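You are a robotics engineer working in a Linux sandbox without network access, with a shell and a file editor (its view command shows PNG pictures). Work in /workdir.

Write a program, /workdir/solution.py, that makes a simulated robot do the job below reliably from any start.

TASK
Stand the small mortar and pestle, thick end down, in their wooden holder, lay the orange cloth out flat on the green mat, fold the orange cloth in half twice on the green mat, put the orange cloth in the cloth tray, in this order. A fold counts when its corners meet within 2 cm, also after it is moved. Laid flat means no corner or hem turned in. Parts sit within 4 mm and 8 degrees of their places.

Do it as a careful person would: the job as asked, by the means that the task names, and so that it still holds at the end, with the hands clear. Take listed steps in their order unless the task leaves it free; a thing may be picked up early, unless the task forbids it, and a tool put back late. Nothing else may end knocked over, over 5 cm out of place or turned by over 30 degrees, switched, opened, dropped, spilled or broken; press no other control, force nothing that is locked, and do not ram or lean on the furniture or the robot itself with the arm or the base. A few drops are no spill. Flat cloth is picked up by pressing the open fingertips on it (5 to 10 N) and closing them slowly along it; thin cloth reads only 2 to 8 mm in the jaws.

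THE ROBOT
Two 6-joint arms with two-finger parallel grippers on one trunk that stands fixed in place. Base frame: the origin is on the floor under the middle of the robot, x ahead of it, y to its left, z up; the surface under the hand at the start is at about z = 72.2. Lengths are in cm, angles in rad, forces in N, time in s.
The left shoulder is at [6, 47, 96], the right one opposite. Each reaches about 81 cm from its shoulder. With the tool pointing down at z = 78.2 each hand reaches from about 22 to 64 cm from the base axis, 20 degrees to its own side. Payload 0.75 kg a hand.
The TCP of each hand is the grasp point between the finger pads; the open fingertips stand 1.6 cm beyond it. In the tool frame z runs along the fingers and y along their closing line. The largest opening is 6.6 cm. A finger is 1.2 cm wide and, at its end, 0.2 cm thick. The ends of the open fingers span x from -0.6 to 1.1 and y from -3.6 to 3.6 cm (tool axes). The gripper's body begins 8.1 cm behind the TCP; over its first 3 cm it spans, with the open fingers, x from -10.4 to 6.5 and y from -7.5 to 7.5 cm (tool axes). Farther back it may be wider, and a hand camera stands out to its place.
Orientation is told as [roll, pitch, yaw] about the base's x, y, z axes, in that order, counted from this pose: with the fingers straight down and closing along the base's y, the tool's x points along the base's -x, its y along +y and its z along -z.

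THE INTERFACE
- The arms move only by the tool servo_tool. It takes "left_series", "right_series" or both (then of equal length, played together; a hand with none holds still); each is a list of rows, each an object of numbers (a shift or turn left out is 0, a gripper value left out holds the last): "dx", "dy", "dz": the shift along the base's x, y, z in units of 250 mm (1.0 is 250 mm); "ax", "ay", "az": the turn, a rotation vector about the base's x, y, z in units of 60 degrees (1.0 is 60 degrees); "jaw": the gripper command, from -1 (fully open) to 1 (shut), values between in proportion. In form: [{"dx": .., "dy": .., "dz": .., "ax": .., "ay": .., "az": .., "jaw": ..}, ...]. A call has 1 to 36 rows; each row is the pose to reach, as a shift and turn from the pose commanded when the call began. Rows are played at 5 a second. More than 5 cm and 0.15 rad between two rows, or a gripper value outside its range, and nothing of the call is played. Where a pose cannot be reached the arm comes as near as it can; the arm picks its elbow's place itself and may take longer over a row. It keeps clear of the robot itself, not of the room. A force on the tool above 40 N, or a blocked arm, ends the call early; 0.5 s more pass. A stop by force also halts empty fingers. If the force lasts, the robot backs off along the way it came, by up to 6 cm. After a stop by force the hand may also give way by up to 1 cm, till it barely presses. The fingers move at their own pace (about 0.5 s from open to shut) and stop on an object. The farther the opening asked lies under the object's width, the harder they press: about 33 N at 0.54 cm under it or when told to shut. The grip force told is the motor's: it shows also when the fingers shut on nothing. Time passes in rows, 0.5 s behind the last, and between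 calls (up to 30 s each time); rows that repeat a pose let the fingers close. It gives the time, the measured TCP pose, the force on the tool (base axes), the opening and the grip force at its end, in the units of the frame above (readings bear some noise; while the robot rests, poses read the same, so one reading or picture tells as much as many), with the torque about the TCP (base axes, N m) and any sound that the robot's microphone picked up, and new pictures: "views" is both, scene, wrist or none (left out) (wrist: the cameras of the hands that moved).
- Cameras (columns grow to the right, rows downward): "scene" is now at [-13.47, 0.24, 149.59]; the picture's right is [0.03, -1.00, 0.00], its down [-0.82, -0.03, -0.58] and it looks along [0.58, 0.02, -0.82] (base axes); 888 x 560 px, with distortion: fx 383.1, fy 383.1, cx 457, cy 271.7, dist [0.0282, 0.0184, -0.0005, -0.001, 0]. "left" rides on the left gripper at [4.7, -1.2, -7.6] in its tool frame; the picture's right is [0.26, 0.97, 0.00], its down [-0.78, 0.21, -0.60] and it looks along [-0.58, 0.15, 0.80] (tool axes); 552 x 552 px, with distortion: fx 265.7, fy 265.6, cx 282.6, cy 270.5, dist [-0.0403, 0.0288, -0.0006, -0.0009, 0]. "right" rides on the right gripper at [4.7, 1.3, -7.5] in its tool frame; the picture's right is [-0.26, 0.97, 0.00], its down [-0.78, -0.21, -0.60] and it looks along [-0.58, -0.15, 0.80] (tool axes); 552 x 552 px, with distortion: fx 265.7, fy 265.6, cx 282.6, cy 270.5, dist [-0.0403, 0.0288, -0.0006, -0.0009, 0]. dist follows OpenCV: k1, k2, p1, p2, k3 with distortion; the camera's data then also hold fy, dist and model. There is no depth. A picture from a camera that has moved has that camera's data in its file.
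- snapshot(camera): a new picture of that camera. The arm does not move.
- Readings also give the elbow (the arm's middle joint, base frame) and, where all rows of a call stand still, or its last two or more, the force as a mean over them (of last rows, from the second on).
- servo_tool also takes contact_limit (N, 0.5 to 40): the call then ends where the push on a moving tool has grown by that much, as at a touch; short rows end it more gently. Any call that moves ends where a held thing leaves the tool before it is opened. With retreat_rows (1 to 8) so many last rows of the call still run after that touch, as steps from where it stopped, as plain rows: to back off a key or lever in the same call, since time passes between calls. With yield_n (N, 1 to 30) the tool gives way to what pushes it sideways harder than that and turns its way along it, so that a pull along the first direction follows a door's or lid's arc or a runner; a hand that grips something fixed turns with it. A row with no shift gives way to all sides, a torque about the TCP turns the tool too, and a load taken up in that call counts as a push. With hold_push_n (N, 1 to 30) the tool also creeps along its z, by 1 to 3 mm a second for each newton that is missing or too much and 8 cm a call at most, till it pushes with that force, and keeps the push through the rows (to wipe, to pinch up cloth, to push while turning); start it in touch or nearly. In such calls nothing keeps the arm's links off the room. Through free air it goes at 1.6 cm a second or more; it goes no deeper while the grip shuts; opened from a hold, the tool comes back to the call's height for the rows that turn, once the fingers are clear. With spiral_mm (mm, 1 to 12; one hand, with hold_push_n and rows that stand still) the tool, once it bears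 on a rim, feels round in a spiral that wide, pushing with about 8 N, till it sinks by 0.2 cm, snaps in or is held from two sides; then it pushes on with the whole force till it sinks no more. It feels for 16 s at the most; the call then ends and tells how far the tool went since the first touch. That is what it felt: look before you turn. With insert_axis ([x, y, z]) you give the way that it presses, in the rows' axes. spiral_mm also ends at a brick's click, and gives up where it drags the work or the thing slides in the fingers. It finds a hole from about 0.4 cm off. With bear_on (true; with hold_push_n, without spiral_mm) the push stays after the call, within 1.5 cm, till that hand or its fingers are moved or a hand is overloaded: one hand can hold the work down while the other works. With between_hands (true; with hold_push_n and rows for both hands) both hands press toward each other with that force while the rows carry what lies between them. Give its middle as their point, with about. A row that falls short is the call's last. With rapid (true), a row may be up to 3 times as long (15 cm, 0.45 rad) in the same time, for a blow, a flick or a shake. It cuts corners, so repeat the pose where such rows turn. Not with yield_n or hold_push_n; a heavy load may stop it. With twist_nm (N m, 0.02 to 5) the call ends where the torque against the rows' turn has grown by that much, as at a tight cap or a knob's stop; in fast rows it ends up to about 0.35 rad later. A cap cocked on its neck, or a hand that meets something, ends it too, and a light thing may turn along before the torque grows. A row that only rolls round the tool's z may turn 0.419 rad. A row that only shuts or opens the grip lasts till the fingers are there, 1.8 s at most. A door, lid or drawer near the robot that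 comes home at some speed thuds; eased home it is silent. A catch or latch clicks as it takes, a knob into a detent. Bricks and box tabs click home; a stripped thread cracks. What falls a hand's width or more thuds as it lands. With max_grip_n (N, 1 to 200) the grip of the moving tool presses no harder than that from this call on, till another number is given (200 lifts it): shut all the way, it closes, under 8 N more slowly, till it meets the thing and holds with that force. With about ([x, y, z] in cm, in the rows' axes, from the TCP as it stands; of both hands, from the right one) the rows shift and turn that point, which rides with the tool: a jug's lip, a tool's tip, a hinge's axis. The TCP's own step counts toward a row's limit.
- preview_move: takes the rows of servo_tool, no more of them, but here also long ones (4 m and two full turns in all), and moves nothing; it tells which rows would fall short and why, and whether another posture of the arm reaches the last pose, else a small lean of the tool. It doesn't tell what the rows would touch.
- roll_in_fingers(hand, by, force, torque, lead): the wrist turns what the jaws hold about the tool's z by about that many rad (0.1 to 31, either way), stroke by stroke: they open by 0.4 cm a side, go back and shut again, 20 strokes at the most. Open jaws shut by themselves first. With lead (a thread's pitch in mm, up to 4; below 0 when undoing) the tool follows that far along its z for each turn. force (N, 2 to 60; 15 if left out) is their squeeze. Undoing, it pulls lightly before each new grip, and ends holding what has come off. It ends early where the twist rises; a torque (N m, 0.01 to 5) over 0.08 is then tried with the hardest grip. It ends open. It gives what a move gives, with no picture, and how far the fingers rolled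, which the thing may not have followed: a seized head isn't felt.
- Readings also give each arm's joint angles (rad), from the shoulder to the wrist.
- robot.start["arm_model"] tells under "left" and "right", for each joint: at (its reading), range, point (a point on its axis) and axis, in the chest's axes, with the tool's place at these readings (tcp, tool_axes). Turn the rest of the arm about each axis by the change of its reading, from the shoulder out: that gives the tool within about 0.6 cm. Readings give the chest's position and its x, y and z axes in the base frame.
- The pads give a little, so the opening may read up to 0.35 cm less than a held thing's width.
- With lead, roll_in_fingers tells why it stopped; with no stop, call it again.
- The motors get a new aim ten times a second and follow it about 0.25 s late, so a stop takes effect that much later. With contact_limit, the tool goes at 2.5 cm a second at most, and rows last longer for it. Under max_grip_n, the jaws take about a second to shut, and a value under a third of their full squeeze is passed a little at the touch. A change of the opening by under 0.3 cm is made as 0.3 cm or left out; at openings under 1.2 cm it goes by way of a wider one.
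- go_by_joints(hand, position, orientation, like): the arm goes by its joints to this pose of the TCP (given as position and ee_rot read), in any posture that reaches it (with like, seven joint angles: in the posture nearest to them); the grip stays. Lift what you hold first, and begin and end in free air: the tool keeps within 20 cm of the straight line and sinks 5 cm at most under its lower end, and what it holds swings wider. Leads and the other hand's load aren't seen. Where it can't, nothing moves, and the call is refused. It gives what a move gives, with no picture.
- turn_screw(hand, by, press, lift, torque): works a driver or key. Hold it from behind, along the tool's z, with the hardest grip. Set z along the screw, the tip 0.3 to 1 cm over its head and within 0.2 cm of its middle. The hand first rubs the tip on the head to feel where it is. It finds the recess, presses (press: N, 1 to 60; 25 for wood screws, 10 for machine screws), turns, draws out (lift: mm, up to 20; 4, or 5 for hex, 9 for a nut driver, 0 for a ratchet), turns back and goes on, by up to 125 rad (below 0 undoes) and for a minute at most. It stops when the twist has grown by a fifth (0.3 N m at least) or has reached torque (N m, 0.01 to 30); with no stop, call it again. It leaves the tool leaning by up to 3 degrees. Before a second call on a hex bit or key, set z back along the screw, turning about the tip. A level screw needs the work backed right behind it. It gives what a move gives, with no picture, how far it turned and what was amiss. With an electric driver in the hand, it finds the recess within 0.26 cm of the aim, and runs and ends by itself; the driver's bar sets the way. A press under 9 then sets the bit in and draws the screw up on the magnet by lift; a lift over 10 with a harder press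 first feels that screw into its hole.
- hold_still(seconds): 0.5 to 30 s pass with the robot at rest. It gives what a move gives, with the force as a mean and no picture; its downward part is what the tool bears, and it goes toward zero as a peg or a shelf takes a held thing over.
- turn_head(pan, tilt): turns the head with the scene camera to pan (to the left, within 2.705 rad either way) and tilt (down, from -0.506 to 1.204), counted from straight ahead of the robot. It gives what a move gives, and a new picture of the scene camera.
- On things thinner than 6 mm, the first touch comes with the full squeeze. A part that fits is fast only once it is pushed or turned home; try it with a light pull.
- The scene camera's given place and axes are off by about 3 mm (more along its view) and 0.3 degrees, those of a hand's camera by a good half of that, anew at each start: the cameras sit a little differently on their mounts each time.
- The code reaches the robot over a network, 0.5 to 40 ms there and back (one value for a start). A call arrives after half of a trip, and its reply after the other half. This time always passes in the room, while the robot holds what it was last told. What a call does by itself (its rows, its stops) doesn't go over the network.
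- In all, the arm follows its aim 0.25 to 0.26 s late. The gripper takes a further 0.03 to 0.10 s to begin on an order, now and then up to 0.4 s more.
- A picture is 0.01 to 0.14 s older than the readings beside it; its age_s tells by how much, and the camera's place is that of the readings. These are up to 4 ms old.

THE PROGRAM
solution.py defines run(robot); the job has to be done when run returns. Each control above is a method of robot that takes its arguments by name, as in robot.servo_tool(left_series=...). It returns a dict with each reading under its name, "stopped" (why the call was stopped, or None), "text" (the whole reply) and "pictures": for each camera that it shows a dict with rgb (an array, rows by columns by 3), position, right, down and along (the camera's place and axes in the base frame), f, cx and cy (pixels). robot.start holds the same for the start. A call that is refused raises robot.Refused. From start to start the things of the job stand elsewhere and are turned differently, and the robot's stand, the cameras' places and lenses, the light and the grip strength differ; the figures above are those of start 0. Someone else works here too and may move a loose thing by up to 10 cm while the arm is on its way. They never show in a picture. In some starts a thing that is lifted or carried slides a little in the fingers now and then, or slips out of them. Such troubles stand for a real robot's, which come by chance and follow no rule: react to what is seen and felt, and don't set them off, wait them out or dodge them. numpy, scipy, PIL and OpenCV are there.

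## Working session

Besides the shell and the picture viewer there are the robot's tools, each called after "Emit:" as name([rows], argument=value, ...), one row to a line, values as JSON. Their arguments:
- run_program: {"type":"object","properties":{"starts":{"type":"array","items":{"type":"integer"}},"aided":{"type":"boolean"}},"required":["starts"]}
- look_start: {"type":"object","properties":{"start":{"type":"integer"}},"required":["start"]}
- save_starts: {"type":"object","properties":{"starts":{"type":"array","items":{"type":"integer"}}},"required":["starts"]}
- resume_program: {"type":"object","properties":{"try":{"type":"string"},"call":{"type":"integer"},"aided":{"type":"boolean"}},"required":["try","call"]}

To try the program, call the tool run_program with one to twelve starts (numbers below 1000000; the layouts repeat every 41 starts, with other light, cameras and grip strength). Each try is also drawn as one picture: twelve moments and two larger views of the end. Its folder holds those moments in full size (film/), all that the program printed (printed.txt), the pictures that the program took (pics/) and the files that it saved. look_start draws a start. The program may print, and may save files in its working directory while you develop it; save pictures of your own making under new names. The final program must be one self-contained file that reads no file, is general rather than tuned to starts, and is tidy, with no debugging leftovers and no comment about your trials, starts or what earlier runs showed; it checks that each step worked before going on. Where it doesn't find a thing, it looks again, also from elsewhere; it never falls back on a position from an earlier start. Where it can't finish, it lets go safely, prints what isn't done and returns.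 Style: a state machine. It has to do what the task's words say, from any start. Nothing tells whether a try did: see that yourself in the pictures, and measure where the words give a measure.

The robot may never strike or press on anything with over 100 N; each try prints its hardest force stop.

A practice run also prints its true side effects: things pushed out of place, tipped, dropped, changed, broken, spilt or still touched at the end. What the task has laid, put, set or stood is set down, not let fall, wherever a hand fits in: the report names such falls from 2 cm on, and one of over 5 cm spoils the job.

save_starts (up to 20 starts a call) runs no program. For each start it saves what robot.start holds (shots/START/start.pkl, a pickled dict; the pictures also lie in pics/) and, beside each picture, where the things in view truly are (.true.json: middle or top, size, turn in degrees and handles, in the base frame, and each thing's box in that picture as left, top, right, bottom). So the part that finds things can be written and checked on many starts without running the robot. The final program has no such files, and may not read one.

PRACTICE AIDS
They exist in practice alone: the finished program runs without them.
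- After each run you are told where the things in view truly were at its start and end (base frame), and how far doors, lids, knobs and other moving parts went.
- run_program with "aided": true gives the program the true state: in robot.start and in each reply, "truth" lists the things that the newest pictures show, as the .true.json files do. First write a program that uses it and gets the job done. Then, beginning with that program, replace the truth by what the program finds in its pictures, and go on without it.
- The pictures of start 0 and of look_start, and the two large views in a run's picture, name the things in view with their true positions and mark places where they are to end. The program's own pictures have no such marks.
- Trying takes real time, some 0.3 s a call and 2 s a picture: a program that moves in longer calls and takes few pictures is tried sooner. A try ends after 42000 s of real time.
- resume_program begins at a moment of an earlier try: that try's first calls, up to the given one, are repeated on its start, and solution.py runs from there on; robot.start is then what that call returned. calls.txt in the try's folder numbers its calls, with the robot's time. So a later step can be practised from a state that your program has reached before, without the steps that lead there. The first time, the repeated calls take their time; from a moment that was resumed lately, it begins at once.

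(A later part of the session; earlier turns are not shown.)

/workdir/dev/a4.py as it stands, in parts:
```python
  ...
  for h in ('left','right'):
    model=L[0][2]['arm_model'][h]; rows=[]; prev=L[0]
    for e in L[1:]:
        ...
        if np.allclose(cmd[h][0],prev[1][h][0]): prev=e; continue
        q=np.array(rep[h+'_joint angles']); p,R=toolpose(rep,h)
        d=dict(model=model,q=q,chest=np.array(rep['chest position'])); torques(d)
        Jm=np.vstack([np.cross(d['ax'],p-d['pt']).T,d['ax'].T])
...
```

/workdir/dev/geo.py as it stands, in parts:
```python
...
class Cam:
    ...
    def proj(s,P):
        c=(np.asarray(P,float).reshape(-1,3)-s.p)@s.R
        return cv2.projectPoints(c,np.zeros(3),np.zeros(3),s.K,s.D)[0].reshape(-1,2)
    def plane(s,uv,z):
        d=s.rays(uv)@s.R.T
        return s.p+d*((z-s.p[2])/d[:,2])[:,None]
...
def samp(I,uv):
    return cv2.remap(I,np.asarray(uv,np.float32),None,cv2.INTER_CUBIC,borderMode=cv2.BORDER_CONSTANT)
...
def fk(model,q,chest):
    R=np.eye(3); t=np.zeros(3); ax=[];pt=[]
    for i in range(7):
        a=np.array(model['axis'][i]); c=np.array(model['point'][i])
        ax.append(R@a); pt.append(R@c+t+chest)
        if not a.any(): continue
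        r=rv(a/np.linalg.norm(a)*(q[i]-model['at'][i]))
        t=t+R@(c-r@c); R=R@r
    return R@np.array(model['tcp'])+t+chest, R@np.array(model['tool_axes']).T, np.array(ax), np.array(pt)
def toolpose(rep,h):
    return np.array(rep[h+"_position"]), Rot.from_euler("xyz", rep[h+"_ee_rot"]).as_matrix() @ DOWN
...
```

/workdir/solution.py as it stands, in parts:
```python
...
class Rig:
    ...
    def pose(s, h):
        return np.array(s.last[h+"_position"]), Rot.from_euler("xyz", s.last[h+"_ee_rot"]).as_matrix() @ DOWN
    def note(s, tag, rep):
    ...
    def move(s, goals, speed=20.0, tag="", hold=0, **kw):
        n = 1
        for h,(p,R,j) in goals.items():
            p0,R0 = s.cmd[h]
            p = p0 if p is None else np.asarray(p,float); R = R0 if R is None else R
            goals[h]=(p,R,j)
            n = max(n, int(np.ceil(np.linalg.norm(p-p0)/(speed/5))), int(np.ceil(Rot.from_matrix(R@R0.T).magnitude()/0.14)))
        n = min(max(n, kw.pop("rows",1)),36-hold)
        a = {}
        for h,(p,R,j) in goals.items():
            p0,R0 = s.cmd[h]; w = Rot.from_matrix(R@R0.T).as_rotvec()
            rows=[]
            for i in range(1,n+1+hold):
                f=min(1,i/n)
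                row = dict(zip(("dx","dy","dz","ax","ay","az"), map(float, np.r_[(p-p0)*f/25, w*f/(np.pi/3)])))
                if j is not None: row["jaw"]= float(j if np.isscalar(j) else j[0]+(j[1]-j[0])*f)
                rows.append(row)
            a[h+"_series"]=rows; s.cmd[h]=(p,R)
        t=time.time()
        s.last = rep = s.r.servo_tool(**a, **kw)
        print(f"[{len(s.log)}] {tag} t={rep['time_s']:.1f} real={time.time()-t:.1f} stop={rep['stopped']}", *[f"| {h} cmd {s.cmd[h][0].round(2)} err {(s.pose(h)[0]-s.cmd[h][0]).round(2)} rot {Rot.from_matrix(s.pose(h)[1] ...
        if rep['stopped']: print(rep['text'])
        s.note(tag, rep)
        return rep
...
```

View /tmp/m.png

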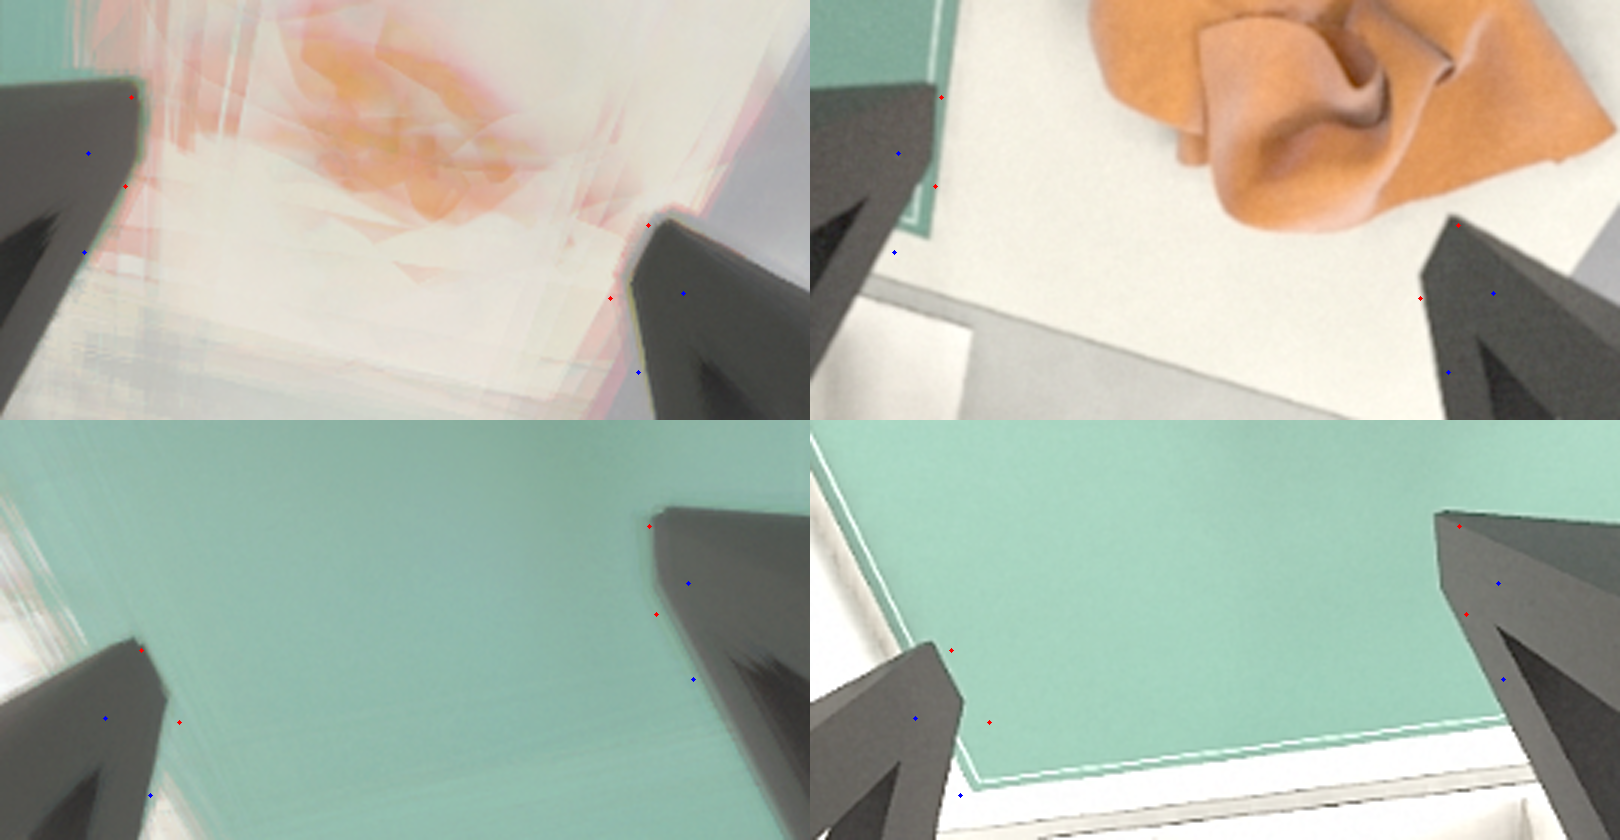

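```bash
cd /workdir/dev && cat > a6.py <<'EOF'
from geo import *
def corners(I,poly):
    poly=np.array(poly,float)
    for reach in (11,5,3):
        lines=[]
        ts=np.arange(-reach,reach+.01,0.25)
        for a,b in zip(poly,poly[1:]):
            t=(b-a)/np.linalg.norm(b-a); n=np.array([t[1],-t[0]]); n*=np.sign(n@((a+b)/2-poly.mean(0)))
            P=a+np.linspace(0.25,0.75,9)[:,None]*(b-a)
            g=np.gradient(np.log(samp(I,P[:,None]+n*ts[:,None])+20),axis=1)
            E=P+n*ts[g.argmax(1)][:,None]
            if reach>5: lines.append(np.r_[n,np.median(E@n)])
            else:
                vx,vy,x0,y0=cv2.fitLine(E.astype(np.float32),cv2.DIST_L1,0,0.01,0.01).ravel(); lines.append([vy,-vx,vy*x0-vx*y0])
        L=np.array(lines); c=[np.linalg.solve(L[i:i+2,:2],L[i:i+2,2]) for i in (0,1)]
        poly=np.array([poly[0]+c[0]-poly[1],c[0],c[1],poly[3]+c[1]-poly[2]])
    return poly
guess={'left':[[(166,188),(196,187),(196,211),(181,237)],[(399,247),(372,233),(361,255),(367,284)]],
       'right':[[(167,246),(194,232),(205,252),(199,281)],[(399,190),(369,189),(369,213),(383,240)]]}
for h in guess:
    R=[]
    for s in range(20):
        d=pickle.load(open(f'../shots/{s}/start.pkl','rb')); c=Cam(d['pictures'][h]); tp,tR=toolpose(d,h)
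        I=cv2.GaussianBlur(c.rgb.astype(np.float32).max(2),(0,0),0.8)
        R.append(np.vstack([corners(I,g) for g in guess[h]]))
    R=np.array(R); c.p=tR.T@(c.p-tp); c.R=tR.T@c.R
    ref=c.plane(R.mean(0),1.6); print(h,ref.round(2).tolist())
    k=[1,2,5,6]; p0=c.p.copy(); o=[]
    for s in range(20):
        def f(x):
            c.p=p0+x; return (c.proj(ref[k])-R[s][k]).ravel()
        r=least_squares(f,np.zeros(3)); o.append(np.r_[r.x,r.fun.std()])
    o=np.array(o); print(o[[0,4,15,17]].round(2).tolist(), o.std(0), o[:,3].round(1))
EOF
python3 a6.py
P=../runs/003_start0/pics; Q=../runs/003_start17/pics; ls $P | tail -32 | grep png | tr '\n' ' '
```

```text
left [[0.51, -4.25, 1.6], [0.81, -3.23, 1.6], [-0.13, -3.19, 1.6], [-1.39, -3.68, 1.6], [0.5, 4.74, 1.6], [0.79, 3.4, 1.6], [-0.19, 3.4, 1.6], [-1.52, 4.3, 1.6]]
[[-0.08, -0.04, 0.25, 0.6], [0.01, -0.03, -0.2, 0.93], [0.1, 0.03, -0.09, 0.29], [0.16, -0.17, 0.01, 0.66]] [0.125 0.1   0.138 1.211] [0.6 0.7 0.8 0.5 0.9 1.1 1.  0.7 0.6 0.4 0.5 0.8 0.7 6.1 0.4 0.3 0.2 0.7 1.2 0.7]
right [[0.55, -4.62, 1.6], [0.85, -3.27, 1.6], [-0.14, -3.26, 1.6], [-1.48, -4.17, 1.6], [0.58, 4.37, 1.6], [0.88, 3.33, 1.6], [-0.13, 3.3, 1.6], [-1.45, 3.76, 1.6]]
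[[-0.21, -0.18, 0.32, 0.47], [0.07, 0.07, 0.02, 0.81], [-0.07, -0.1, 0.07, 0.49], [0.05, 0.18, -0.3, 0.74]] [0.122 0.14  0.206 0.169] [0.5 0.6 0.5 0.6 0.8 0.7 0.4 0.7 0.5 0.7 0.7 0.9 0.3 0.5 0.5 0.5 0.3 0.7 0.3 0.6]
060_left.png 061_scene.png 062_right.png 063_right.png 064_right.png 066_right.png 067_right.png 068_right.png 071_left.png 072_left.png 074_left.png 075_left.png 076_left.png 078_left.png 079_left.png 080_left.png 
```

```bash
mkdir -p /workdir/src && cd /workdir && cat > src/10_core.py <<'EOF'
import cv2
import numpy as np
from scipy.ndimage import gaussian_filter1d
from scipy.optimize import least_squares
from scipy.spatial.transform import Rotation

cv2.setNumThreads(1)

# Lengths are in cm and angles in rad, in the base frame.
MAT_Z = 72.2
TABLE_Z = 72.0
MAT_HALF = np.array([20.0, 21.0])
MAT_LINE_INSET = 0.85
DECK_X = 18.0

HANDS = ("left", "right")
SIDE = {"left": 1.0, "right": -1.0}
OTHER = {"left": "right", "right": "left"}
FULL_OPENING = 6.6
FINGERTIP = np.array([0.3, 0.0, 1.6])
FINGER_OUTLINE = np.array([[0.53, 4.5, 1.6], [0.84, 3.3, 1.6], [-0.15, 3.3, 1.6], [-1.46, 4.0, 1.6]])
FINGERS_DOWN = np.diag([-1.0, 1.0, -1.0])
JOINT_FRICTION = np.array([0.001, 0.008, 0.006, 0.003, 0.003, 0.002])
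SHOULDER_SAG = 0.0004
ROW_TIME = 0.2
MAX_ROWS = 36


class Trouble(Exception):
    """A step did not come out as intended."""


# ---------------------------------------------------------------- geometry

def turn(vector):
    return cv2.Rodrigues(np.asarray(vector, float))[0]


def turn_between(new, old):
    return Rotation.from_matrix(new @ old.T).as_rotvec()


def norm(vectors):
    return np.linalg.norm(vectors, axis=-1)


def unit(vectors):
    return vectors / (norm(vectors)[..., None] + 1e-9)


def heading(angle):
    return np.stack([np.cos(angle), np.sin(angle)], -1)


def bearing(vectors):
    return np.arctan2(vectors[..., 1], vectors[..., 0])


def left_of(vectors):
    return np.stack([-vectors[..., 1], vectors[..., 0]], -1)


def wrap(angle, period=2 * np.pi):
    return (angle + period / 2) % period - period / 2


def pose(xy, z, yaw=0.0, lean=(0.0, 0.0)):
    """Place of the point between the fingertips, yaw, and the way the fingers lean from straight down."""
    return np.array([xy[0], xy[1], z, yaw, lean[0], lean[1]], float)


def raised(base, by):
    return base + pose((0, 0), by)


def tool_axes(hand_pose):
    return turn([hand_pose[5], -hand_pose[4], 0]) @ turn([0, 0, hand_pose[3]]) @ FINGERS_DOWN


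# ---------------------------------------------------------------- cameras and arms

class View:
    """A picture with the best known pose of its camera."""

    def __init__(self, picture):
        self.rgb = np.ascontiguousarray(picture["rgb"])
        self.place = np.array(picture["position"], float)
        axes = np.column_stack([picture["right"], picture["down"], picture["along"]])
        self.axes = Rotation.from_matrix(axes).as_matrix()
        self.focal = np.array([picture["f"], picture.get("fy", picture["f"])], float)
        self.middle = np.array([picture["cx"], picture["cy"]], float)
        self.distortion = np.array(picture.get("dist", np.zeros(5)), float)
        self.tool = None

    def rays(self, pixels):
        """Directions through pixels, in the camera's axes."""
        ideal = (np.asarray(pixels, float).reshape(-1, 1, 2) - self.middle) / self.focal
        flat = cv2.undistortPoints(ideal, np.eye(3), self.distortion).reshape(-1, 2)
        return np.column_stack([flat, np.ones(len(flat))])

    def on_plane(self, pixels, z):
        rays = self.rays(pixels) @ self.axes.T
        return self.place[:2] + rays[:, :2] * ((z - self.place[2]) / np.minimum(rays[:, 2], -1e-3))[:, None]

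    def pixels(self, points):
        local = (np.asarray(points, float) - self.place) @ self.axes
        depth = np.maximum(local[..., 2], 1e-3)
        x, y = np.clip(local[..., 0] / depth, -3, 3), np.clip(local[..., 1] / depth, -3, 3)
        k1, k2, p1, p2, k3 = self.distortion
        r2 = x * x + y * y
        radial = 1 + r2 * (k1 + r2 * (k2 + r2 * k3))
        u = x * radial + 2 * p1 * x * y + p2 * (r2 + 2 * x * x)
        v = y * radial + p1 * (r2 + 2 * y * y) + 2 * p2 * x * y
        return np.stack([u, v], -1) * self.focal + self.middle


class Arm:
    """Kinematics of one arm, with the faults that make it differ from its readings."""

    # Joint offsets, base shift, base tilt, link stretch, camera shift, camera turn.
    FAULT_SPREAD = np.repeat([0.04, 0.25, 0.005, 0.12, 0.2, 0.003], [6, 3, 2, 2, 3, 3])
    NO_FAULTS = np.zeros(len(FAULT_SPREAD))

    def __init__(self, hand, start):
        model = start["arm_model"][hand]
        chest = np.array(start["chest position"], float)
        self.hand = hand
        self.used = [i for i, axis in enumerate(model["axis"]) if any(axis)]
        self.axis = unit(np.array(model["axis"], float)[self.used])
        self.point = np.array(model["point"], float)[self.used] + chest
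        self.at = np.array(model["at"], float)[self.used]
        self.limits = np.array(model["range"], float)[self.used]
        self.tcp = np.array(model["tcp"], float) + chest
        self.axes = Rotation.from_matrix(np.array(model["tool_axes"], float).T).as_matrix()
        self.shoulder = self.point[1]
        self.faults = self.NO_FAULTS.copy()
        self.drift = np.zeros(6)
        self.read(start)
        camera = View(start["pictures"][hand])
        place, axes, _ = self.chain(self.joints, self.NO_FAULTS)
        self.mount = axes.T @ (camera.place - place), axes.T @ camera.axes
        self.goal = self.measured(0.0)
        self.opening = FULL_OPENING
        self.anchor()

    def chain(self, joints, faults):
        """TCP, tool axes and Jacobian."""
        axes, shift = np.eye(3), np.zeros(3)
        hinges, pivots = np.empty((6, 3)), np.empty((6, 3))
        for i, angle in enumerate(joints + faults[:6] - self.at):
            hinges[i], pivots[i] = axes @ self.axis[i], axes @ self.point[i] + shift
            axes = axes @ turn(self.axis[i] * angle)
            shift = pivots[i] - axes @ self.point[i]
        place = axes @ self.tcp + shift
        jacobian = np.vstack([np.cross(hinges, place - pivots).T, hinges.T])
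        place = place + faults[11:13] @ unit(pivots[[2, 4]] - pivots[[1, 2]])
        tilt = turn([faults[9], faults[10], 0])
        return pivots[0] + faults[6:9] + tilt @ (place - pivots[0]), tilt @ axes @ self.axes, jacobian

    def solve(self, place, axes, joints, faults):
        """Joint angles near the given ones for a tool pose."""
        weight = np.repeat([1.0, 20.0], 3)
        for _ in range(40):
            at, now, jacobian = self.chain(joints, faults)
            miss = np.r_[place - at, turn_between(axes, now)] * weight
            if norm(miss) < 0.01:
                break
            jacobian = jacobian * weight[:, None]
            step = np.linalg.solve(jacobian.T @ jacobian + 0.5 * np.eye(6), jacobian.T @ miss)
            joints = joints + step / max(1.0, np.abs(step).max() / 0.3)
        return joints, norm(miss)

    def joints_for(self, hand_pose, near):
        axes = tool_axes(hand_pose)
        joints, miss = self.solve(hand_pose[:3] - axes @ FINGERTIP, axes, near, self.faults)
        if miss > 0.3 or np.any(joints < self.limits[:, 0]) or np.any(joints > self.limits[:, 1]):
            raise Trouble(f"the {self.hand} hand cannot reach {hand_pose.round(1)}")
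        return joints

    def reaches(self, hand_pose):
        """Whether the wrist has room to spare at this pose."""
        upper, fore = norm(self.point[[2, 4]] - self.point[[1, 2]])
        length = norm(self.tcp - self.point[4]) + FINGERTIP[2]
        wrist = hand_pose[:3] - length * tool_axes(hand_pose)[:, 2] - self.shoulder
        span = norm(wrist)
        if span > upper + fore - 2.2:
            return False
        bend = np.arccos(np.clip((upper ** 2 + span ** 2 - fore ** 2) / (2 * upper * span), -1, 1))
        return np.arcsin(wrist[2] / span) + bend > 0.21

    def outward(self, xy):
        return unit(np.asarray(xy[:2], float) - self.shoulder[:2])

    def leaning(self, xy, z, yaw, least=0.0, way=None):
        """The pose at a place with the fingers leaning no more than the reach calls for."""
        way = self.outward(xy) if way is None else way
        for lean in np.arange(least, 1.2, 0.03):
            if self.reaches(pose(xy, z, yaw, lean * way)):
                return pose(xy, z, yaw, lean * way)
        raise Trouble(f"the {self.hand} hand cannot reach {np.round(xy, 1)}")

    def read(self, reply):
        axes = Rotation.from_euler("xyz", reply[self.hand + "_ee_rot"]).as_matrix() @ FINGERS_DOWN
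        joints = np.array(reply[self.hand + "_joint angles"], float)[self.used]
        self.joints, _ = self.solve(np.array(reply[self.hand + "_position"]), axes, joints, self.NO_FAULTS)
        self.width = reply[self.hand + "_grip_width"]
        self.force = np.array(reply[self.hand + "_contact_force"], float)

    def measured(self, near_yaw=None):
        """The pose that the hand has truly come to."""
        near_yaw = self.goal[3] if near_yaw is None else near_yaw
        place, axes, _ = self.chain(self.joints, self.faults)
        tip = place + axes @ FINGERTIP
        lean = unit(axes[:2, 2]) * np.arccos(np.clip(-axes[2, 2], -1, 1))
        upright = turn([-lean[1], lean[0], 0]) @ axes @ FINGERS_DOWN
        return pose(tip, tip[2], near_yaw + wrap(bearing(upright[:, 0]) - near_yaw), lean)

    def camera(self, joints, faults):
        place, axes, _ = self.chain(joints, faults)
        return place + axes @ (self.mount[0] + faults[13:16]), axes @ turn(faults[16:19]) @ self.mount[1]

    def command(self, joints):
        """The pose to command for the arm to come to these joints against friction and sag."""
        place, axes, _ = self.chain(joints, self.NO_FAULTS)
        lead = JOINT_FRICTION * self.drift
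        lead[1] -= SHOULDER_SAG * norm((place - 15 * axes[:, 2] - self.shoulder)[:2])
        return self.chain(joints + lead, self.NO_FAULTS)[:2]

    def anchor(self):
        """Takes it that the arm has come to rest in free air."""
        self.aim = self.command(self.joints)

    def commands(self, poses):
        joints = self.joints
        for hand_pose in poses:
            before, joints = joints, self.joints_for(hand_pose, joints)
            self.drift = np.clip(self.drift + (joints - before) / 0.001, -1, 1)
            yield self.command(joints)


class Rig:
    """Moves the hands through true poses and takes pictures."""

    def __init__(self, robot):
        self.robot = robot
        self.arms = {hand: Arm(hand, robot.start) for hand in HANDS}
        self.scene_shift = np.zeros(3)

    def look(self, camera):
        reply = self.robot.snapshot(camera=camera)
        view = View(reply["pictures"][camera])
        if camera == "scene":
            view.place += self.scene_shift
        else:
            arm = self.arms[camera]
            if camera + "_position" in reply:
                arm.read(reply)
            view.place, view.axes = arm.camera(arm.joints, arm.faults)
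            view.tool = arm.chain(arm.joints, arm.faults)[:2]
        return view

    def move(self, paths, speed=20.0, openings=None, touching=False, least_time=0.0, **options):
        """Takes hands through their waypoints together; returns why it was stopped, or None."""
        paths = {hand: np.vstack([self.arms[hand].goal, path]) for hand, path in paths.items()}
        steps = np.array([np.diff(path, axis=0) for path in paths.values()])
        spans = np.maximum(norm(steps[..., :3]) / speed, norm(steps[..., 3:]) / 0.62).max(0) + 1e-6
        knots = np.r_[0, np.cumsum(spans)]
        count = int(np.ceil(max(knots[-1] + min(knots[-1], 0.4), least_time) / ROW_TIME))
        pace = np.minimum(np.minimum(np.arange(1, count + 1), np.arange(count, 0, -1)), 3)
        times = np.cumsum(pace) / pace.sum() * knots[-1]
        tracks = {}
        for hand, path in paths.items():
            poses = np.column_stack([np.interp(times, knots, column) for column in path.T])
            arm = self.arms[hand]
            widths = np.linspace(arm.opening, (openings or {}).get(hand, arm.opening), count + 1)[1:]
            tracks[hand] = list(zip(arm.commands(poses), widths))
        stopped = self.play(tracks, **options)
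        for hand, path in paths.items():
            arm = self.arms[hand]
            arm.goal = arm.measured() if stopped else path[-1]
            if stopped or not touching:
                arm.anchor()
        return stopped

    def play(self, tracks, **options):
        count = len(next(iter(tracks.values())))
        size = int(np.ceil(count / np.ceil(count / MAX_ROWS)))
        for first in range(0, count, size):
            series = {}
            for hand, track in tracks.items():
                arm, rows = self.arms[hand], []
                for (place, axes), width in track[first:first + size]:
                    values = np.r_[(place - arm.aim[0]) / 25, turn_between(axes, arm.aim[1]) * 3 / np.pi,
                                   1 - 2 * width / FULL_OPENING]
                    rows.append(dict(zip(("dx", "dy", "dz", "ax", "ay", "az", "jaw"), values.tolist())))
                series[hand + "_series"] = rows
            reply = self.robot.servo_tool(**series, **options)
            for hand, track in tracks.items():
                self.arms[hand].aim, self.arms[hand].opening = track[first:first + size][-1]
            for arm in self.arms.values():
                arm.read(reply)
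            if reply["stopped"]:
                return reply["stopped"]
        return None

    def grip(self, openings, steps=1, **options):
        """Moves only the fingers."""
        tracks = {}
        for hand, opening in openings.items():
            arm = self.arms[hand]
            tracks[hand] = [(arm.aim, width) for width in np.linspace(arm.opening, opening, steps + 1)[1:]]
        return self.play(tracks, **options)

    def settle(self, hands, within=0.15):
        """Works off what is left between the hands and their goals."""
        for _ in range(4):
            off = [hand for hand in hands if norm((self.arms[hand].measured() - self.arms[hand].goal)[:3]) > within]
            if not off:
                return
            self.move({hand: self.arms[hand].goal for hand in off})

    def wait(self, seconds):
        reply = self.robot.hold_still(seconds=seconds)
        for arm in self.arms.values():
            arm.read(reply)


EOF
cat > src/20_mat.py <<'EOF'
# ---------------------------------------------------------------- pictures

def disk(radius):
    return cv2.getStructuringElement(cv2.MORPH_ELLIPSE, (2 * radius + 1, 2 * radius + 1))


def sample(image, pixels, method=cv2.INTER_LINEAR):
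    """Values of an image at any array of pixels; zero outside it."""
    flat = np.asarray(pixels, np.float32).reshape(-1, 2)
    padded = np.pad(flat, ((0, -len(flat) % 256), (0, 0))).reshape(-1, 256, 2)
    values = cv2.remap(image, padded, None, method).reshape((-1,) + image.shape[2:])
    return values[:len(flat)].reshape(np.shape(pixels)[:-1] + image.shape[2:])


def channels(view, blur=0.8):
    return cv2.split(cv2.GaussianBlur(view.rgb.astype(np.float32), (0, 0), blur) + 4)


def outlines(mask, least_area):
    """Outer outlines of a mask's parts, the largest first."""
    found = cv2.findContours(mask.astype(np.uint8), cv2.RETR_EXTERNAL, cv2.CHAIN_APPROX_NONE)[0]
    return [part[:, 0] for part in sorted(found, key=cv2.contourArea, reverse=True)
            if cv2.contourArea(part) > least_area]


def fit_line(points):
    """A point on, and the direction of, the line that most of the points follow."""
    line = cv2.fitLine(np.asarray(points, np.float32), cv2.DIST_L1, 0, 0.001, 0.001).ravel().astype(float)
    return line[2:], line[:2]


def crossing(first, second):
    normals = left_of(np.array([first[1], second[1]]))
    return np.linalg.lstsq(normals, [normals[0] @ first[0], normals[1] @ second[0]], rcond=None)[0]


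# ---------------------------------------------------------------- the mat, and calibration on it

MAT_NORMALS = np.array([[0, -1], [1, 0], [0, 1], [-1, 0]], float)


def green_mask(view):
    red, green, blue = channels(view)
    mask = ((green > 1.2 * red) & (green > 0.93 * blue) & (green > 35)).astype(np.uint8)
    return cv2.morphologyEx(cv2.morphologyEx(mask, cv2.MORPH_CLOSE, disk(5)), cv2.MORPH_OPEN, disk(4))


def find_mat(view):
    """Middle and yaw of the mat from its far edge and sides, as the deck may hide its near edge."""
    for outline in outlines(green_mask(view), 3000):
        points = view.on_plane(outline, MAT_Z)
        yaw = wrap(np.radians(cv2.minAreaRect(points.astype(np.float32))[2]), np.pi / 2)
        ahead, across = points @ heading(yaw), points @ left_of(heading(yaw))
        if abs(np.ptp(across) - 2 * MAT_HALF[1]) < 3 and 25 < np.ptp(ahead) < 2 * MAT_HALF[0] + 3:
            middle = (ahead.max() - MAT_HALF[0]) * heading(yaw)
            return np.r_[middle + (across.max() + across.min()) / 2 * left_of(heading(yaw)), yaw]
    return None


def mat_corners(mat, inset):
    local = (MAT_HALF - inset) * np.array([[-1, -1], [1, -1], [1, 1], [-1, 1]])
    return mat[:2] + local @ turn([0, 0, mat[2]])[:2, :2].T


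def line_peak(offsets, profile, scale):
    """Where the white line lies in a brightness profile across the mat's edge; scale is pixels per cm."""
    ground = np.interp(-1.3 * scale - 3, offsets, profile)
    if ground < 25 or profile[offsets > 3].min() < 1.2 * ground:
        return None
    for i in np.nonzero((offsets > -1.3 * scale - 2) & (offsets < -0.6 * scale + 2))[0]:
        top = profile[i]
        if profile[i - 1] < top >= profile[i + 1] and top > 1.12 * ground:
            dip = profile[i:i + int(4 * scale)].min()
            if top - dip > 0.35 * (top - ground):
                weights = profile - (top + max(ground, dip)) / 2
                run = np.cumsum(weights <= 0)
                return np.average(offsets, weights=np.where(run == run[i], np.maximum(weights, 0), 0))
    return None


def mat_lines(view, mat):
    """The white border lines in a picture: for each side seen, its number and two rays onto it."""
    grey = sum(channels(view, 0.5)) / 3
    offsets = np.arange(-26, 7.01, 0.25)
    marks = [[] for _ in MAT_NORMALS]
    for outline in outlines(green_mask(view), 600):
        points = gaussian_filter1d(outline.astype(float), 3, axis=0, mode="wrap")
        along = unit(np.roll(points, -4, 0) - np.roll(points, 4, 0))[::4]
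        points, out = points[::4], left_of(along)
        here = view.on_plane(points, MAT_Z)
        normal = left_of(unit(view.on_plane(points + along, MAT_Z) - here))
        pitch = ((view.on_plane(points + out, MAT_Z) - here) * normal).sum(1)
        facing = normal * np.sign(pitch)[:, None] @ turn([0, 0, mat[2]])[:2, :2] @ MAT_NORMALS.T
        profiles = np.mean([sample(grey, (points + k * along)[:, None] + out[:, None] * offsets[:, None],
                                   cv2.INTER_CUBIC) for k in range(-2, 3)], 0)
        for i in np.nonzero((facing.max(1) > 0.93) & (np.abs(pitch) > 1 / 18) & (np.abs(pitch) < 1 / 2.2))[0]:
            offset = line_peak(offsets, profiles[i], 1 / abs(pitch[i]))
            if offset is not None:
                marks[facing[i].argmax()].append(points[i] + offset * out[i])
    lines = []
    for side, pixels in enumerate(marks):
        if len(pixels) >= 8:
            flat = view.rays(pixels)[:, :2] * view.focal[0]
            origin, way = fit_line(flat)
            spread = ((flat - origin) @ way)[np.abs((flat - origin) @ left_of(way)) < 0.6]
            if len(spread) >= max(8, 0.6 * len(pixels)):
                ends = origin + np.percentile(spread, [10, 90])[:, None] * way
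                lines.append((side, np.column_stack([ends, [view.focal[0]] * 2])))
    return lines


def fingertip_corners(brightness, outline):
    """Snaps a finger's predicted outline to the picture and returns the two corners of its tip."""
    for reach in (12, 5, 3):
        offsets = np.arange(-reach, reach + 0.01, 0.25)
        lines = []
        for start, end in zip(outline, outline[1:]):
            way = unit(end - start)
            out = left_of(way) * np.sign(left_of(way) @ (start + end - 2 * outline.mean(0)))
            points = start + np.linspace(0.25, 0.75, 9)[:, None] * (end - start)
            profiles = sample(brightness, points[:, None] + out * offsets[:, None], cv2.INTER_CUBIC)
            edge = offsets[np.gradient(np.log(profiles + 20), axis=1).argmax(1)]
            lines.append((start + np.median(edge) * out, way) if reach > 5 else fit_line(points + out * edge[:, None]))
        corners = np.array([crossing(lines[0], lines[1]), crossing(lines[1], lines[2])])
        outline = outline + (corners - outline[1:3])[[0, 0, 1, 1]]
    return outline[1:3]


class Calibration:
    """Fits both arms' faults and the mat's pose to the mat's lines and the fingertips in hand pictures."""

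    def __init__(self, rig, mat):
        self.rig = rig
        self.mat = self.first_mat = mat
        self.sightings = []
        self.fingertips = {hand: [] for hand in HANDS}

    def add(self, hand, view):
        """Notes what a picture just taken shows; returns the number of lines in it."""
        arm = self.rig.arms[hand]
        lines = mat_lines(view, self.mat)
        if lines:
            self.sightings.append((hand, arm.joints, lines))
        if arm.width > FULL_OPENING - 0.05:
            place, axes = view.tool
            brightness = np.max(channels(view), 0)
            corners = [fingertip_corners(brightness, view.pixels(place + FINGER_OUTLINE * (1, side, 1) @ axes.T))
                       for side in (1, -1)]
            self.fingertips[hand].append(view.rays(np.vstack(corners)) * view.focal[0])
        return len(lines)

    def unpack(self, values):
        faults = dict(zip(HANDS, values[3:].reshape(2, -1) * Arm.FAULT_SPREAD))
        return self.first_mat + values[:3] * (0.8, 0.8, 0.01), faults

    def misses(self, values):
        """Pixels between what the pictures show and what these values predict."""
        mat, faults = self.unpack(values)
        corners = np.column_stack([mat_corners(mat, MAT_LINE_INSET), [MAT_Z] * 4])
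        misses = []
        for hand, joints, lines in self.sightings:
            place, axes = self.rig.arms[hand].camera(joints, faults[hand])
            planes = np.cross(corners - place, np.roll(corners, -1, 0) - place) @ axes
            misses += [rays @ planes[side] / norm(planes[side, :2]) for side, rays in lines]
        tips = np.vstack([FINGER_OUTLINE[1:3], FINGER_OUTLINE[1:3] * (1, -1, 1)])
        for hand, seen in self.fingertips.items():
            if seen:
                mount, rays = self.rig.arms[hand].mount, np.median(seen, 0)
                local = (tips - mount[0] - faults[hand][13:16]) @ turn(faults[hand][16:19]) @ mount[1]
                misses.append((local[:, :2] / local[:, 2:] * rays[:, 2:] - rays[:, :2]).ravel() / 2)
        return np.concatenate(misses)

    def fit(self):
        """Updates the arms and the mat; returns the typical miss in pixels."""
        def residuals(values):
            misses = self.misses(values) / 0.5
            return np.r_[misses / (1 + (misses / 2) ** 2) ** 0.25, values]

        start = np.r_[(self.mat - self.first_mat) / (0.8, 0.8, 0.01),
                      np.ravel([self.rig.arms[hand].faults / Arm.FAULT_SPREAD for hand in HANDS])]
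        values = least_squares(residuals, start, max_nfev=20, ftol=1e-3).x
        self.mat, faults = self.unpack(values)
        for hand in HANDS:
            self.rig.arms[hand].faults = faults[hand]
        self.rig.scene_shift = np.r_[self.mat[:2] - self.first_mat[:2], 0]
        return np.percentile(np.abs(self.misses(values)), 80)


EOF
cat > dev/harness.py <<'EOF'

# ---- development harness
import pickle as _pk, time as _tm, os as _os, glob as _gl, builtins as _bi, traceback as _tb
np.set_printoptions(precision=2, suppress=True, linewidth=200)
class Spy:
    def __init__(s, robot):
        s._r=robot; s.start=robot.start; s.Refused=robot.Refused; s.n=0; s.last=robot.start; s.truth=robot.start.get('truth')
        s.f=open('log.txt','w'); s.t0=_tm.time(); _os.makedirs('v',exist_ok=True); s.rig=None
    def say(s,*a):
        _bi.print(f"[{s.n} t={s.last.get('time_s',0):.0f} r={_tm.time()-s.t0:.0f}]",*a,file=s.f,flush=True)
    def __getattr__(s,name):
        def call(**kw):
            s.n+=1
            rep=getattr(s._r,name)(**kw); s.last=rep
            if rep.get('truth'): s.truth=rep['truth']
            if rep.get('stopped'): s.say('STOPPED',rep['stopped'])
            for l in rep['text'].split('\n'):
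                if not l.startswith(('time_s','left_','right_','chest','head','left joints','right joints')) and l.strip(): s.say('TEXT',l[:200])
            with open('trace.txt','a') as f:
                _bi.print(s.n,name,rep.get('time_s'),*[f"| {h[0]} {rep.get(h+'_position')} F{rep.get(h+'_contact_force')} w{rep.get(h+'_grip_width')}" for h in HANDS if h+'_series' in kw],kw.get('camera',''),file=f)
            return rep
        return call
    def thing(s,name):
        return next((t for t in (s.truth or []) if name in t['name']),None)
SPY=None
def say(*a):
    if SPY: SPY.say(*a)
_look=Rig.look
def _spy_look(self,camera):
    v=_look(self,camera)
    d=dict(v.__dict__); d['rgb']=cv2.imencode('.png',v.rgb[...,::-1],[cv2.IMWRITE_PNG_COMPRESSION,1])[1]
    d['truth']=SPY.last.get('truth'); d['hands']={h:(a.measured(),a.width) for h,a in self.arms.items()}
    _pk.dump(d,open(f'v/{SPY.n:03d}_{camera}.pkl','wb'))
    return v
Rig.look=_spy_look
class _P(_pk.Pickler):
    def persistent_id(s,o):
        if isinstance(o,Spy): return 'SPY'
        if isinstance(o,type) and globals().get(o.__name__) is o and o.__module__==Rig.__module__: return o.__name__
class _U(_pk.Unpickler):
    def persistent_load(s,k): return globals()[k]
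def _key(rep): return '%s_%s_%s'%(*[ '%.0f'%sum(x*w for x,w in zip(rep[h+'_position'],(1,1,1))) for h in HANDS], '%.3f'%rep['head pan, tilt'][0])
def checkpoint(obj,tag):
    _os.makedirs('ck',exist_ok=True)
    _P(open(f'ck/{SPY.n:03d}.pkl','wb')).dump(obj); say('checkpoint',tag)
def restore(path):
    return _U(open(path,'rb')).load()
def run(robot):
    global SPY
    SPY=Spy(robot)
    try: main(SPY)
    except Exception:
        say(_tb.format_exc()); _bi.print(_tb.format_exc()[-600:])
    say('end')
EOF
cat > dev/xcal.py <<'EOF'
def park_pose(hand): return pose((30, 40*SIDE[hand]), 98, -0.3*SIDE[hand])
def calibrate(robot):
    rig=Rig(robot)
    robot.turn_head(pan=0.05, tilt=0.85)
    rig.move({h:park_pose(h) for h in HANDS})
    mat=find_mat(rig.look('scene')); say('mat',mat)
    cal=Calibration(rig,mat)
    near=[(30,24,99,-0.7,0.0),(44,26,88,-1.9,0.0),(28,24,87,-0.6,0.25)]
    over=[(28,2,100,0.1,0.0),(40,6,98,-1.7,0.0),(30,0,88,-0.2,0.3)]
    for first in HANDS:
        for a,b in zip(over,near):
            goals={}
            for h,(x,y,z,yaw,lean) in ((first,a),(OTHER[first],b)):
                goals[h]=rig.arms[h].leaning((x,mat[1]/2+(y+(6 if h!=first else 0))*SIDE[h]),z,yaw*SIDE[h],lean)
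            rig.move(goals); rig.wait(0.5)
            say([(h,cal.add(h,rig.look(h)),(rig.arms[h].measured()-goals[h]).round(2)) for h in HANDS])
    t=_tm.process_time(); say('fit',cal.fit(),cal.mat,_tm.process_time()-t)
    for h in HANDS: say(h,np.degrees(rig.arms[h].faults[:6]),rig.arms[h].faults[6:])
    rig.move({h:park_pose(h) for h in HANDS})
    return rig,cal
EOF
cat > dev/e3.py <<'EOF'
def main(robot):
    rig,cal=calibrate(robot)
    checkpoint((rig,cal),'cal')
    for h in HANDS:
        arm=rig.arms[h]
        for xy,yaw in (((28,0),-0.8),((50,cal.mat[1]+12*SIDE[h]),-1.57),((28,cal.mat[1]+15*SIDE[h]),0)):
            g=arm.leaning(xy,MAT_Z+1,yaw*SIDE[h])
            rig.move({h:[raised(g,6),g]}); say(h,g,arm.measured()-g)
            rig.settle([h],0.1); say('settled',arm.measured()-g)
            o=[]
            for dz in (0.5,1,1.5,2):
                rig.move({h:raised(g,-dz)},speed=3,touching=True); o.append(((arm.measured()-g)[:2],round(arm.measured()[2]-MAT_Z,2),arm.force[2]))
            say(*o)
            rig.move({h:raised(g,6)})
        rig.move({h:park_pose(h)})
    arm=rig.arms['left']; rig.look('scene')
    c=np.array(robot.thing('orange cloth')['centre'])
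    g=pose(c,74.0,-0.5)
    rig.move({'left':[raised(g,12),g]}); rig.grip({'left':0}); say('w',arm.width)
    rig.move({'left':[arm.leaning(c,112,-0.5),arm.leaning((40,0),118,-0.5)]}); rig.wait(1)
    rig.look('scene'); rig.look('left'); say(robot.thing('orange cloth'),arm.width)
    checkpoint((rig,cal),'hang')
EOF
cat > dev/build.sh <<'EOF'
#!/bin/bash
# build.sh [experiment files...]: development solution.py
cd /workdir; cat src/*.py dev/harness.py "$@" > solution.py; cat src/*.py > dev/sol.py; python3 -m py_compile solution.py; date
EOF
chmod +x dev/build.sh; dev/build.sh dev/xcal.py dev/e3.py
```

```text
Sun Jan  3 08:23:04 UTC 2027
```

Emit:
run_program(starts=[4,15,17], aided=true)

```text
start 4: the program ran to its end; ended at 116 s after 91 calls; force stops 0; side effects: mc cloth is still touched; picture: runs/004_start4/film.png
truly, at the start (base frame, cm): small cream mortar middle [26.1, 21.5, 73.7], turned -74.0 degrees; small cream pestle middle [25.9, 34.0, 75.5], turned -40.0 degrees; orange cloth middle [39.8, 30.0, 74.7], its own corners [[46.4, 27.0, 72.1], [39.9, 20.6, 72.2], [38.6, 25.5, 78.8], [38.2, 43.9, 72.1]], 18% lying open; green mat top [36.5, -7.0, 72.2], turned -90.0 degrees; cloth tray top [40.0, -39.5, 72.4], turned -90.0 degrees; cloth tray middle [40.0, -39.5, 73.2], turned -90.0 degrees; leaflet middle [71.1, -4.0, 85.3], turned 90.0 degrees; wooden mortar holder middle [23.0, -38.5, 73.7], turned -90.0 degrees; slotted cover middle [86.0, 26.5, 73.7], turned 180.0 degrees
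truly, at the end (base frame, cm): small cream mortar middle [26.1, 21.5, 73.7], turned -74.0 degrees; small cream pestle middle [25.9, 34.0, 75.5], turned -40.0 degrees; orange cloth middle [41.2, -0.9, 106.6], its own corners [[42.2, 1.0, 90.2], [41.5, -4.1, 100.0], [41.3, -1.7, 118.1], [36.4, -3.2, 96.3]], 11% lying open; green mat top [36.5, -7.0, 72.2], turned -90.0 degrees; cloth tray top [40.0, -39.5, 72.4], turned -90.0 degrees; wooden mortar holder middle [23.0, -38.5, 73.7], turned -90.0 degrees; cloth tray middle [40.0, -39.5, 73.2], turned -90.0 degrees

start 15: the program ran to its end; ended at 118 s after 90 calls; force stops 0; side effects: mc cloth is still touched; picture: runs/004_start15/film.png
truly, at the start (base frame, cm): small cream mortar middle [32.1, 30.8, 73.7], turned -106.0 degrees; small cream pestle middle [32.1, 43.8, 75.5], turned -51.0 degrees; orange cloth middle [45.2, 36.4, 74.3], its own corners [[51.0, 33.8, 72.1], [41.7, 29.6, 72.1], [41.5, 34.0, 79.6], [49.8, 49.9, 72.1]], 22% lying open; green mat top [41.5, 3.0, 72.2], turned -90.0 degrees; cloth tray top [45.0, -29.5, 72.4], turned -90.0 degrees; wooden mortar holder middle [28.0, -28.5, 73.7], turned -90.0 degrees
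truly, at the end (base frame, cm): small cream mortar middle [32.1, 30.8, 73.7], turned -106.0 degrees; small cream pestle middle [32.1, 43.8, 75.5], turned -51.0 degrees; orange cloth middle [41.5, -1.1, 107.5], its own corners [[39.7, -0.8, 87.0], [36.8, -2.1, 104.1], [37.1, 0.4, 116.5], [49.7, -2.8, 100.2]], 10% lying open; green mat top [41.5, 3.0, 72.2], turned -90.0 degrees; cloth tray top [45.0, -29.5, 72.4], turned -90.0 degrees; wooden mortar holder middle [28.0, -28.5, 73.7], turned -90.0 degrees; cloth tray middle [45.0, -29.5, 73.2], turned -90.0 degrees

start 17: the program ran to its end; ended at 119 s after 89 calls; force stops 1, the hardest at 40 N; side effects: mc cloth is still touched; picture: runs/004_start17/film.png
truly, at the start (base frame, cm): small cream mortar middle [29.1, 37.8, 73.7], turned -100.0 degrees; small cream pestle middle [25.2, 54.1, 75.5], turned -85.0 degrees; orange cloth middle [40.6, 41.1, 74.1], its own corners [[46.8, 39.7, 73.5], [39.7, 32.9, 72.1], [35.5, 37.2, 75.1], [46.0, 52.9, 72.1]], 20% lying open; green mat top [41.5, 8.0, 72.2], turned -90.0 degrees; cloth tray top [45.0, -24.5, 72.4], turned -90.0 degrees; wooden mortar holder middle [28.0, -23.5, 73.7], turned -90.0 degrees; cloth tray middle [45.0, -24.5, 73.2], turned -90.0 degrees
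truly, at the end (base frame, cm): small cream mortar middle [29.1, 37.8, 73.7], turned -100.0 degrees; small cream pestle middle [25.2, 54.1, 75.5], turned -85.0 degrees; orange cloth middle [40.1, 0.8, 101.7], its own corners [[39.0, 4.9, 82.7], [45.5, -1.1, 90.6], [45.3, -6.8, 118.6], [43.4, 2.5, 97.9]], 12% lying open; green mat top [41.5, 8.0, 72.2], turned -90.0 degrees; cloth tray top [45.0, -24.5, 72.4], turned -90.0 degrees; wooden mortar holder middle [28.0, -23.5, 73.7], turned -90.0 degrees; cloth tray middle [45.0, -24.5, 73.2], turned -90.0 degrees
```

```bash
cd /workdir; cat runs/004_start15/log.txt | sed 's/np.float64//g; s/array//g' | cut -c1-260; grep -h "fit\|orange" runs/004_start{4,17}/log.txt
```

```text
[3 t=0 r=4] TEXT taken
[3 t=0 r=4] mat [42.12  3.06  0.  ]
[6 t=0 r=8] TEXT taken
[7 t=0 r=9] TEXT taken
[7 t=0 r=9] [('left', 4, ([ 0.16,  0.26,  0.13, -0.01, -0.  ,  0.  ])), ('right', 3, ([ 0.02, -0.23, -0.03,  0.  ,  0.01,  0.  ]))]
[10 t=0 r=13] TEXT taken
[11 t=0 r=13] TEXT taken
[11 t=0 r=13] [('left', 3, ([-0.06, -0.21,  0.17,  0.01, -0.  ,  0.  ])), ('right', 2, ([-0.11,  0.1 ,  0.24,  0.  , -0.01,  0.  ]))]
[14 t=0 r=17] TEXT taken
[15 t=0 r=18] TEXT taken
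[15 t=0 r=18] [('left', 3, ([ 0.03,  0.24, -0.62,  0.  , -0.  ,  0.01])), ('right', 1, ([ 0.03, -0.04, -0.24,  0.  , -0.01, -0.01]))]
[18 t=0 r=21] TEXT taken
[19 t=0 r=21] TEXT taken
[19 t=0 r=21] [('left', 3, ([ 0.07, -0.35,  0.21,  0.  , -0.  , -0.01])), ('right', 4, ([ 0.22,  0.17,  0.41, -0.  ,  0.01,  0.  ]))]
[22 t=0 r=25] TEXT taken
[23 t=0 r=26] TEXT taken
[23 t=0 r=26] [('left', 3, ([-0.23,  0.24,  0.03, -0.01, -0.01,  0.  ])), ('right', 3, ([-0.28, -0.02, -0.  ,  0.  , -0.  ,  0.  ]))]
[26 t=0 r=30] TEXT taken
[27 t=0 r=30] TEXT taken
[27 t=0 r=30] [('left', 2, ([-0.02,  0.1 ,  0.13,  0.  ,  0.  ,  0.  ])), ('right', 3, ([ 0.27, -0.35, -0.83, -0.  , -0.01, -0.02]))]
[27 t=0 r=31] fit 0.2246043251739465 [41.46  2.6  -0.01] 0.851060444
[27 t=0 r=31] left [ 0.54 -0.11  0.35 -0.44 -1.28 -1.73] [-0.03 -0.13  0.05  0.   -0.    0.05 -0.    0.14 -0.06 -0.09  0.    0.    0.  ]
[27 t=0 r=31] right [ 1.17 -0.26  0.68 -5.29  0.53 -0.5 ] [ 0.09  0.17  0.14 -0.   -0.   -0.04  0.03 -0.07 -0.11  0.04  0.    0.   -0.  ]
[28 t=36 r=34] checkpoint cal
[29 t=40 r=36] left [28.   0.  73.2 -0.8  0.  -0. ] [ 0.17  0.17 -0.04  0.   -0.01  0.  ]
[31 t=42 r=38] settled [-0.04 -0.06  0.03 -0.   -0.    0.  ]
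[35 t=45 r=40] (([-0.  ,  0.01]), (0.78), (1.7)) (([ 0.15, -0.04]), (0.63), (4.2)) (([ 0.23, -0.25]), (0.24), (3.2)) (([ 0.17, -0.24]), (0.15), (10.7))
[37 t=50 r=43] left [50.   14.6  73.2  -1.57  0.   -0.  ] [ 0.22 -0.49  0.97  0.01 -0.   -0.01]
[41 t=53 r=46] settled [-0.17 -0.1  -0.11 -0.01 -0.01 -0.  ]
[45 t=56 r=49] (([ 0.31, -0.07]), (1.03), (3.3)) (([0.23, 0.01]), (0.35), (3.9)) (([ 0.3 , -0.03]), (0.12), (5.8)) (([ 0.32, -0.05]), (0.11), (12.1))
[47 t=62 r=52] left [28.  17.6 73.2  0.   0.  -0. ] [ 0.15 -0.13  0.65  0.    0.01  0.02]
[48 t=63 r=53] settled [ 0.04 -0.01  0.02 -0.    0.    0.  ]
[52 t=67 r=56] (([-0.  ,  0.08]), (0.44), (3.4)) (([0., 0.]), (0.12), (9.2)) (([ 0.03, -0.02]), (0.12), (21.2)) (([ 0.05, -0.03]), (0.12), (35.8))
[55 t=74 r=61] right [28.   0.  73.2  0.8  0.   0. ] [ 0.54 -0.2   0.39 -0.    0.   -0.  ]
[59 t=77 r=64] settled [-0.09 -0.04 -0.13  0.    0.   -0.  ]
[63 t=81 r=67] (([0.  , 0.16]), (0.72), (3.4)) (([0.19, 0.02]), (0.25), (4.4)) (([0.21, 0.11]), (0.05), (10.1)) (([0.25, 0.14]), (0.03), (18.2))
[65 t=85 r=69] right [50.   -9.4  73.2   1.57  0.    0.  ] [ 0.32  0.3   0.9  -0.01 -0.    0.01]
[69 t=88 r=72] settled [-0.1  -0.06 -0.24  0.    0.    0.  ]
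[73 t=92 r=75] (([0.35, 0.34]), (1.64), (1.7)) (([0.29, 0.27]), (0.79), (1.8)) (([0.33, 0.3 ]), (0.42), (2.8)) (([0.32, 0.37]), (0.18), (6.6))
[75 t=97 r=79] right [ 28.  -12.4  73.2  -0.    0.    0. ] [-0.06 -0.    0.94 -0.    0.   -0.01]
[77 t=99 r=80] settled [ 0.01  0.02 -0.09  0.   -0.    0.01]
[81 t=103 r=83] (([0.02, 0.03]), (0.5), (4.4)) (([-0.  , -0.01]), (0.01), (6.1)) (([0.03, 0.07]), (0.02), (16.2)) (([0.06, 0.08]), (0.01), (29.2))
[84 t=0 r=87] TEXT taken
[86 t=112 r=99] w 0.39
[89 t=0 r=120] TEXT taken
[90 t=0 r=121] TEXT taken
[90 t=0 r=121] {'name': 'orange cloth', 'centre': [41.5, -1.1, 107.5], 'corners': [[40.2, 5.7, 94.6], [36.8, -2.1, 104.1], [44.8, -7.7, 102.4], [49.6, -2.9, 100.2]], 'top_z': 122.1, 'own_corners': [[39.6, -0.9, 87.0], [36.8, -2.1, 104.1], [37.1, 0.4, 116.5], [
[90 t=0 r=121] checkpoint hang
[90 t=0 r=121] end
[27 t=0 r=31] fit 0.1456497964227898 [36.47 -7.27 -0.01] 0.8498035349999999
[91 t=0 r=114] {'name': 'orange cloth', 'centre': [41.2, -0.9, 106.6], 'corners': [[40.7, 5.5, 95.9], [36.6, 2.4, 99.0], [41.2, -8.7, 99.8], [48.0, -2.9, 96.7]], 'top_z': 119.9, 'own_corners': [[42.2, 1.0, 90.2], [41.5, -4.1, 100.0], [41.3, -1.7, 118.1], [36.4, -3.2, 96.3]], 'lies_open': 0.11} 0.49
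[27 t=0 r=30] fit 0.17857597325983998 [41.09  8.09  0.  ] 0.7520589159999997
[89 t=0 r=138] {'name': 'orange cloth', 'centre': [40.1, 0.8, 101.7], 'corners': [[34.4, 5.9, 86.5], [36.2, -2.6, 91.6], [45.3, -6.8, 118.6], [43.4, 5.3, 88.9]], 'top_z': 121.1, 'own_corners': [[39.0, 4.9, 82.7], [45.5, -1.1, 90.6], [45.3, -6.8, 118.6], [43.4, 2.5, 97.9]], 'lies_open': 0.12} 0.27
```

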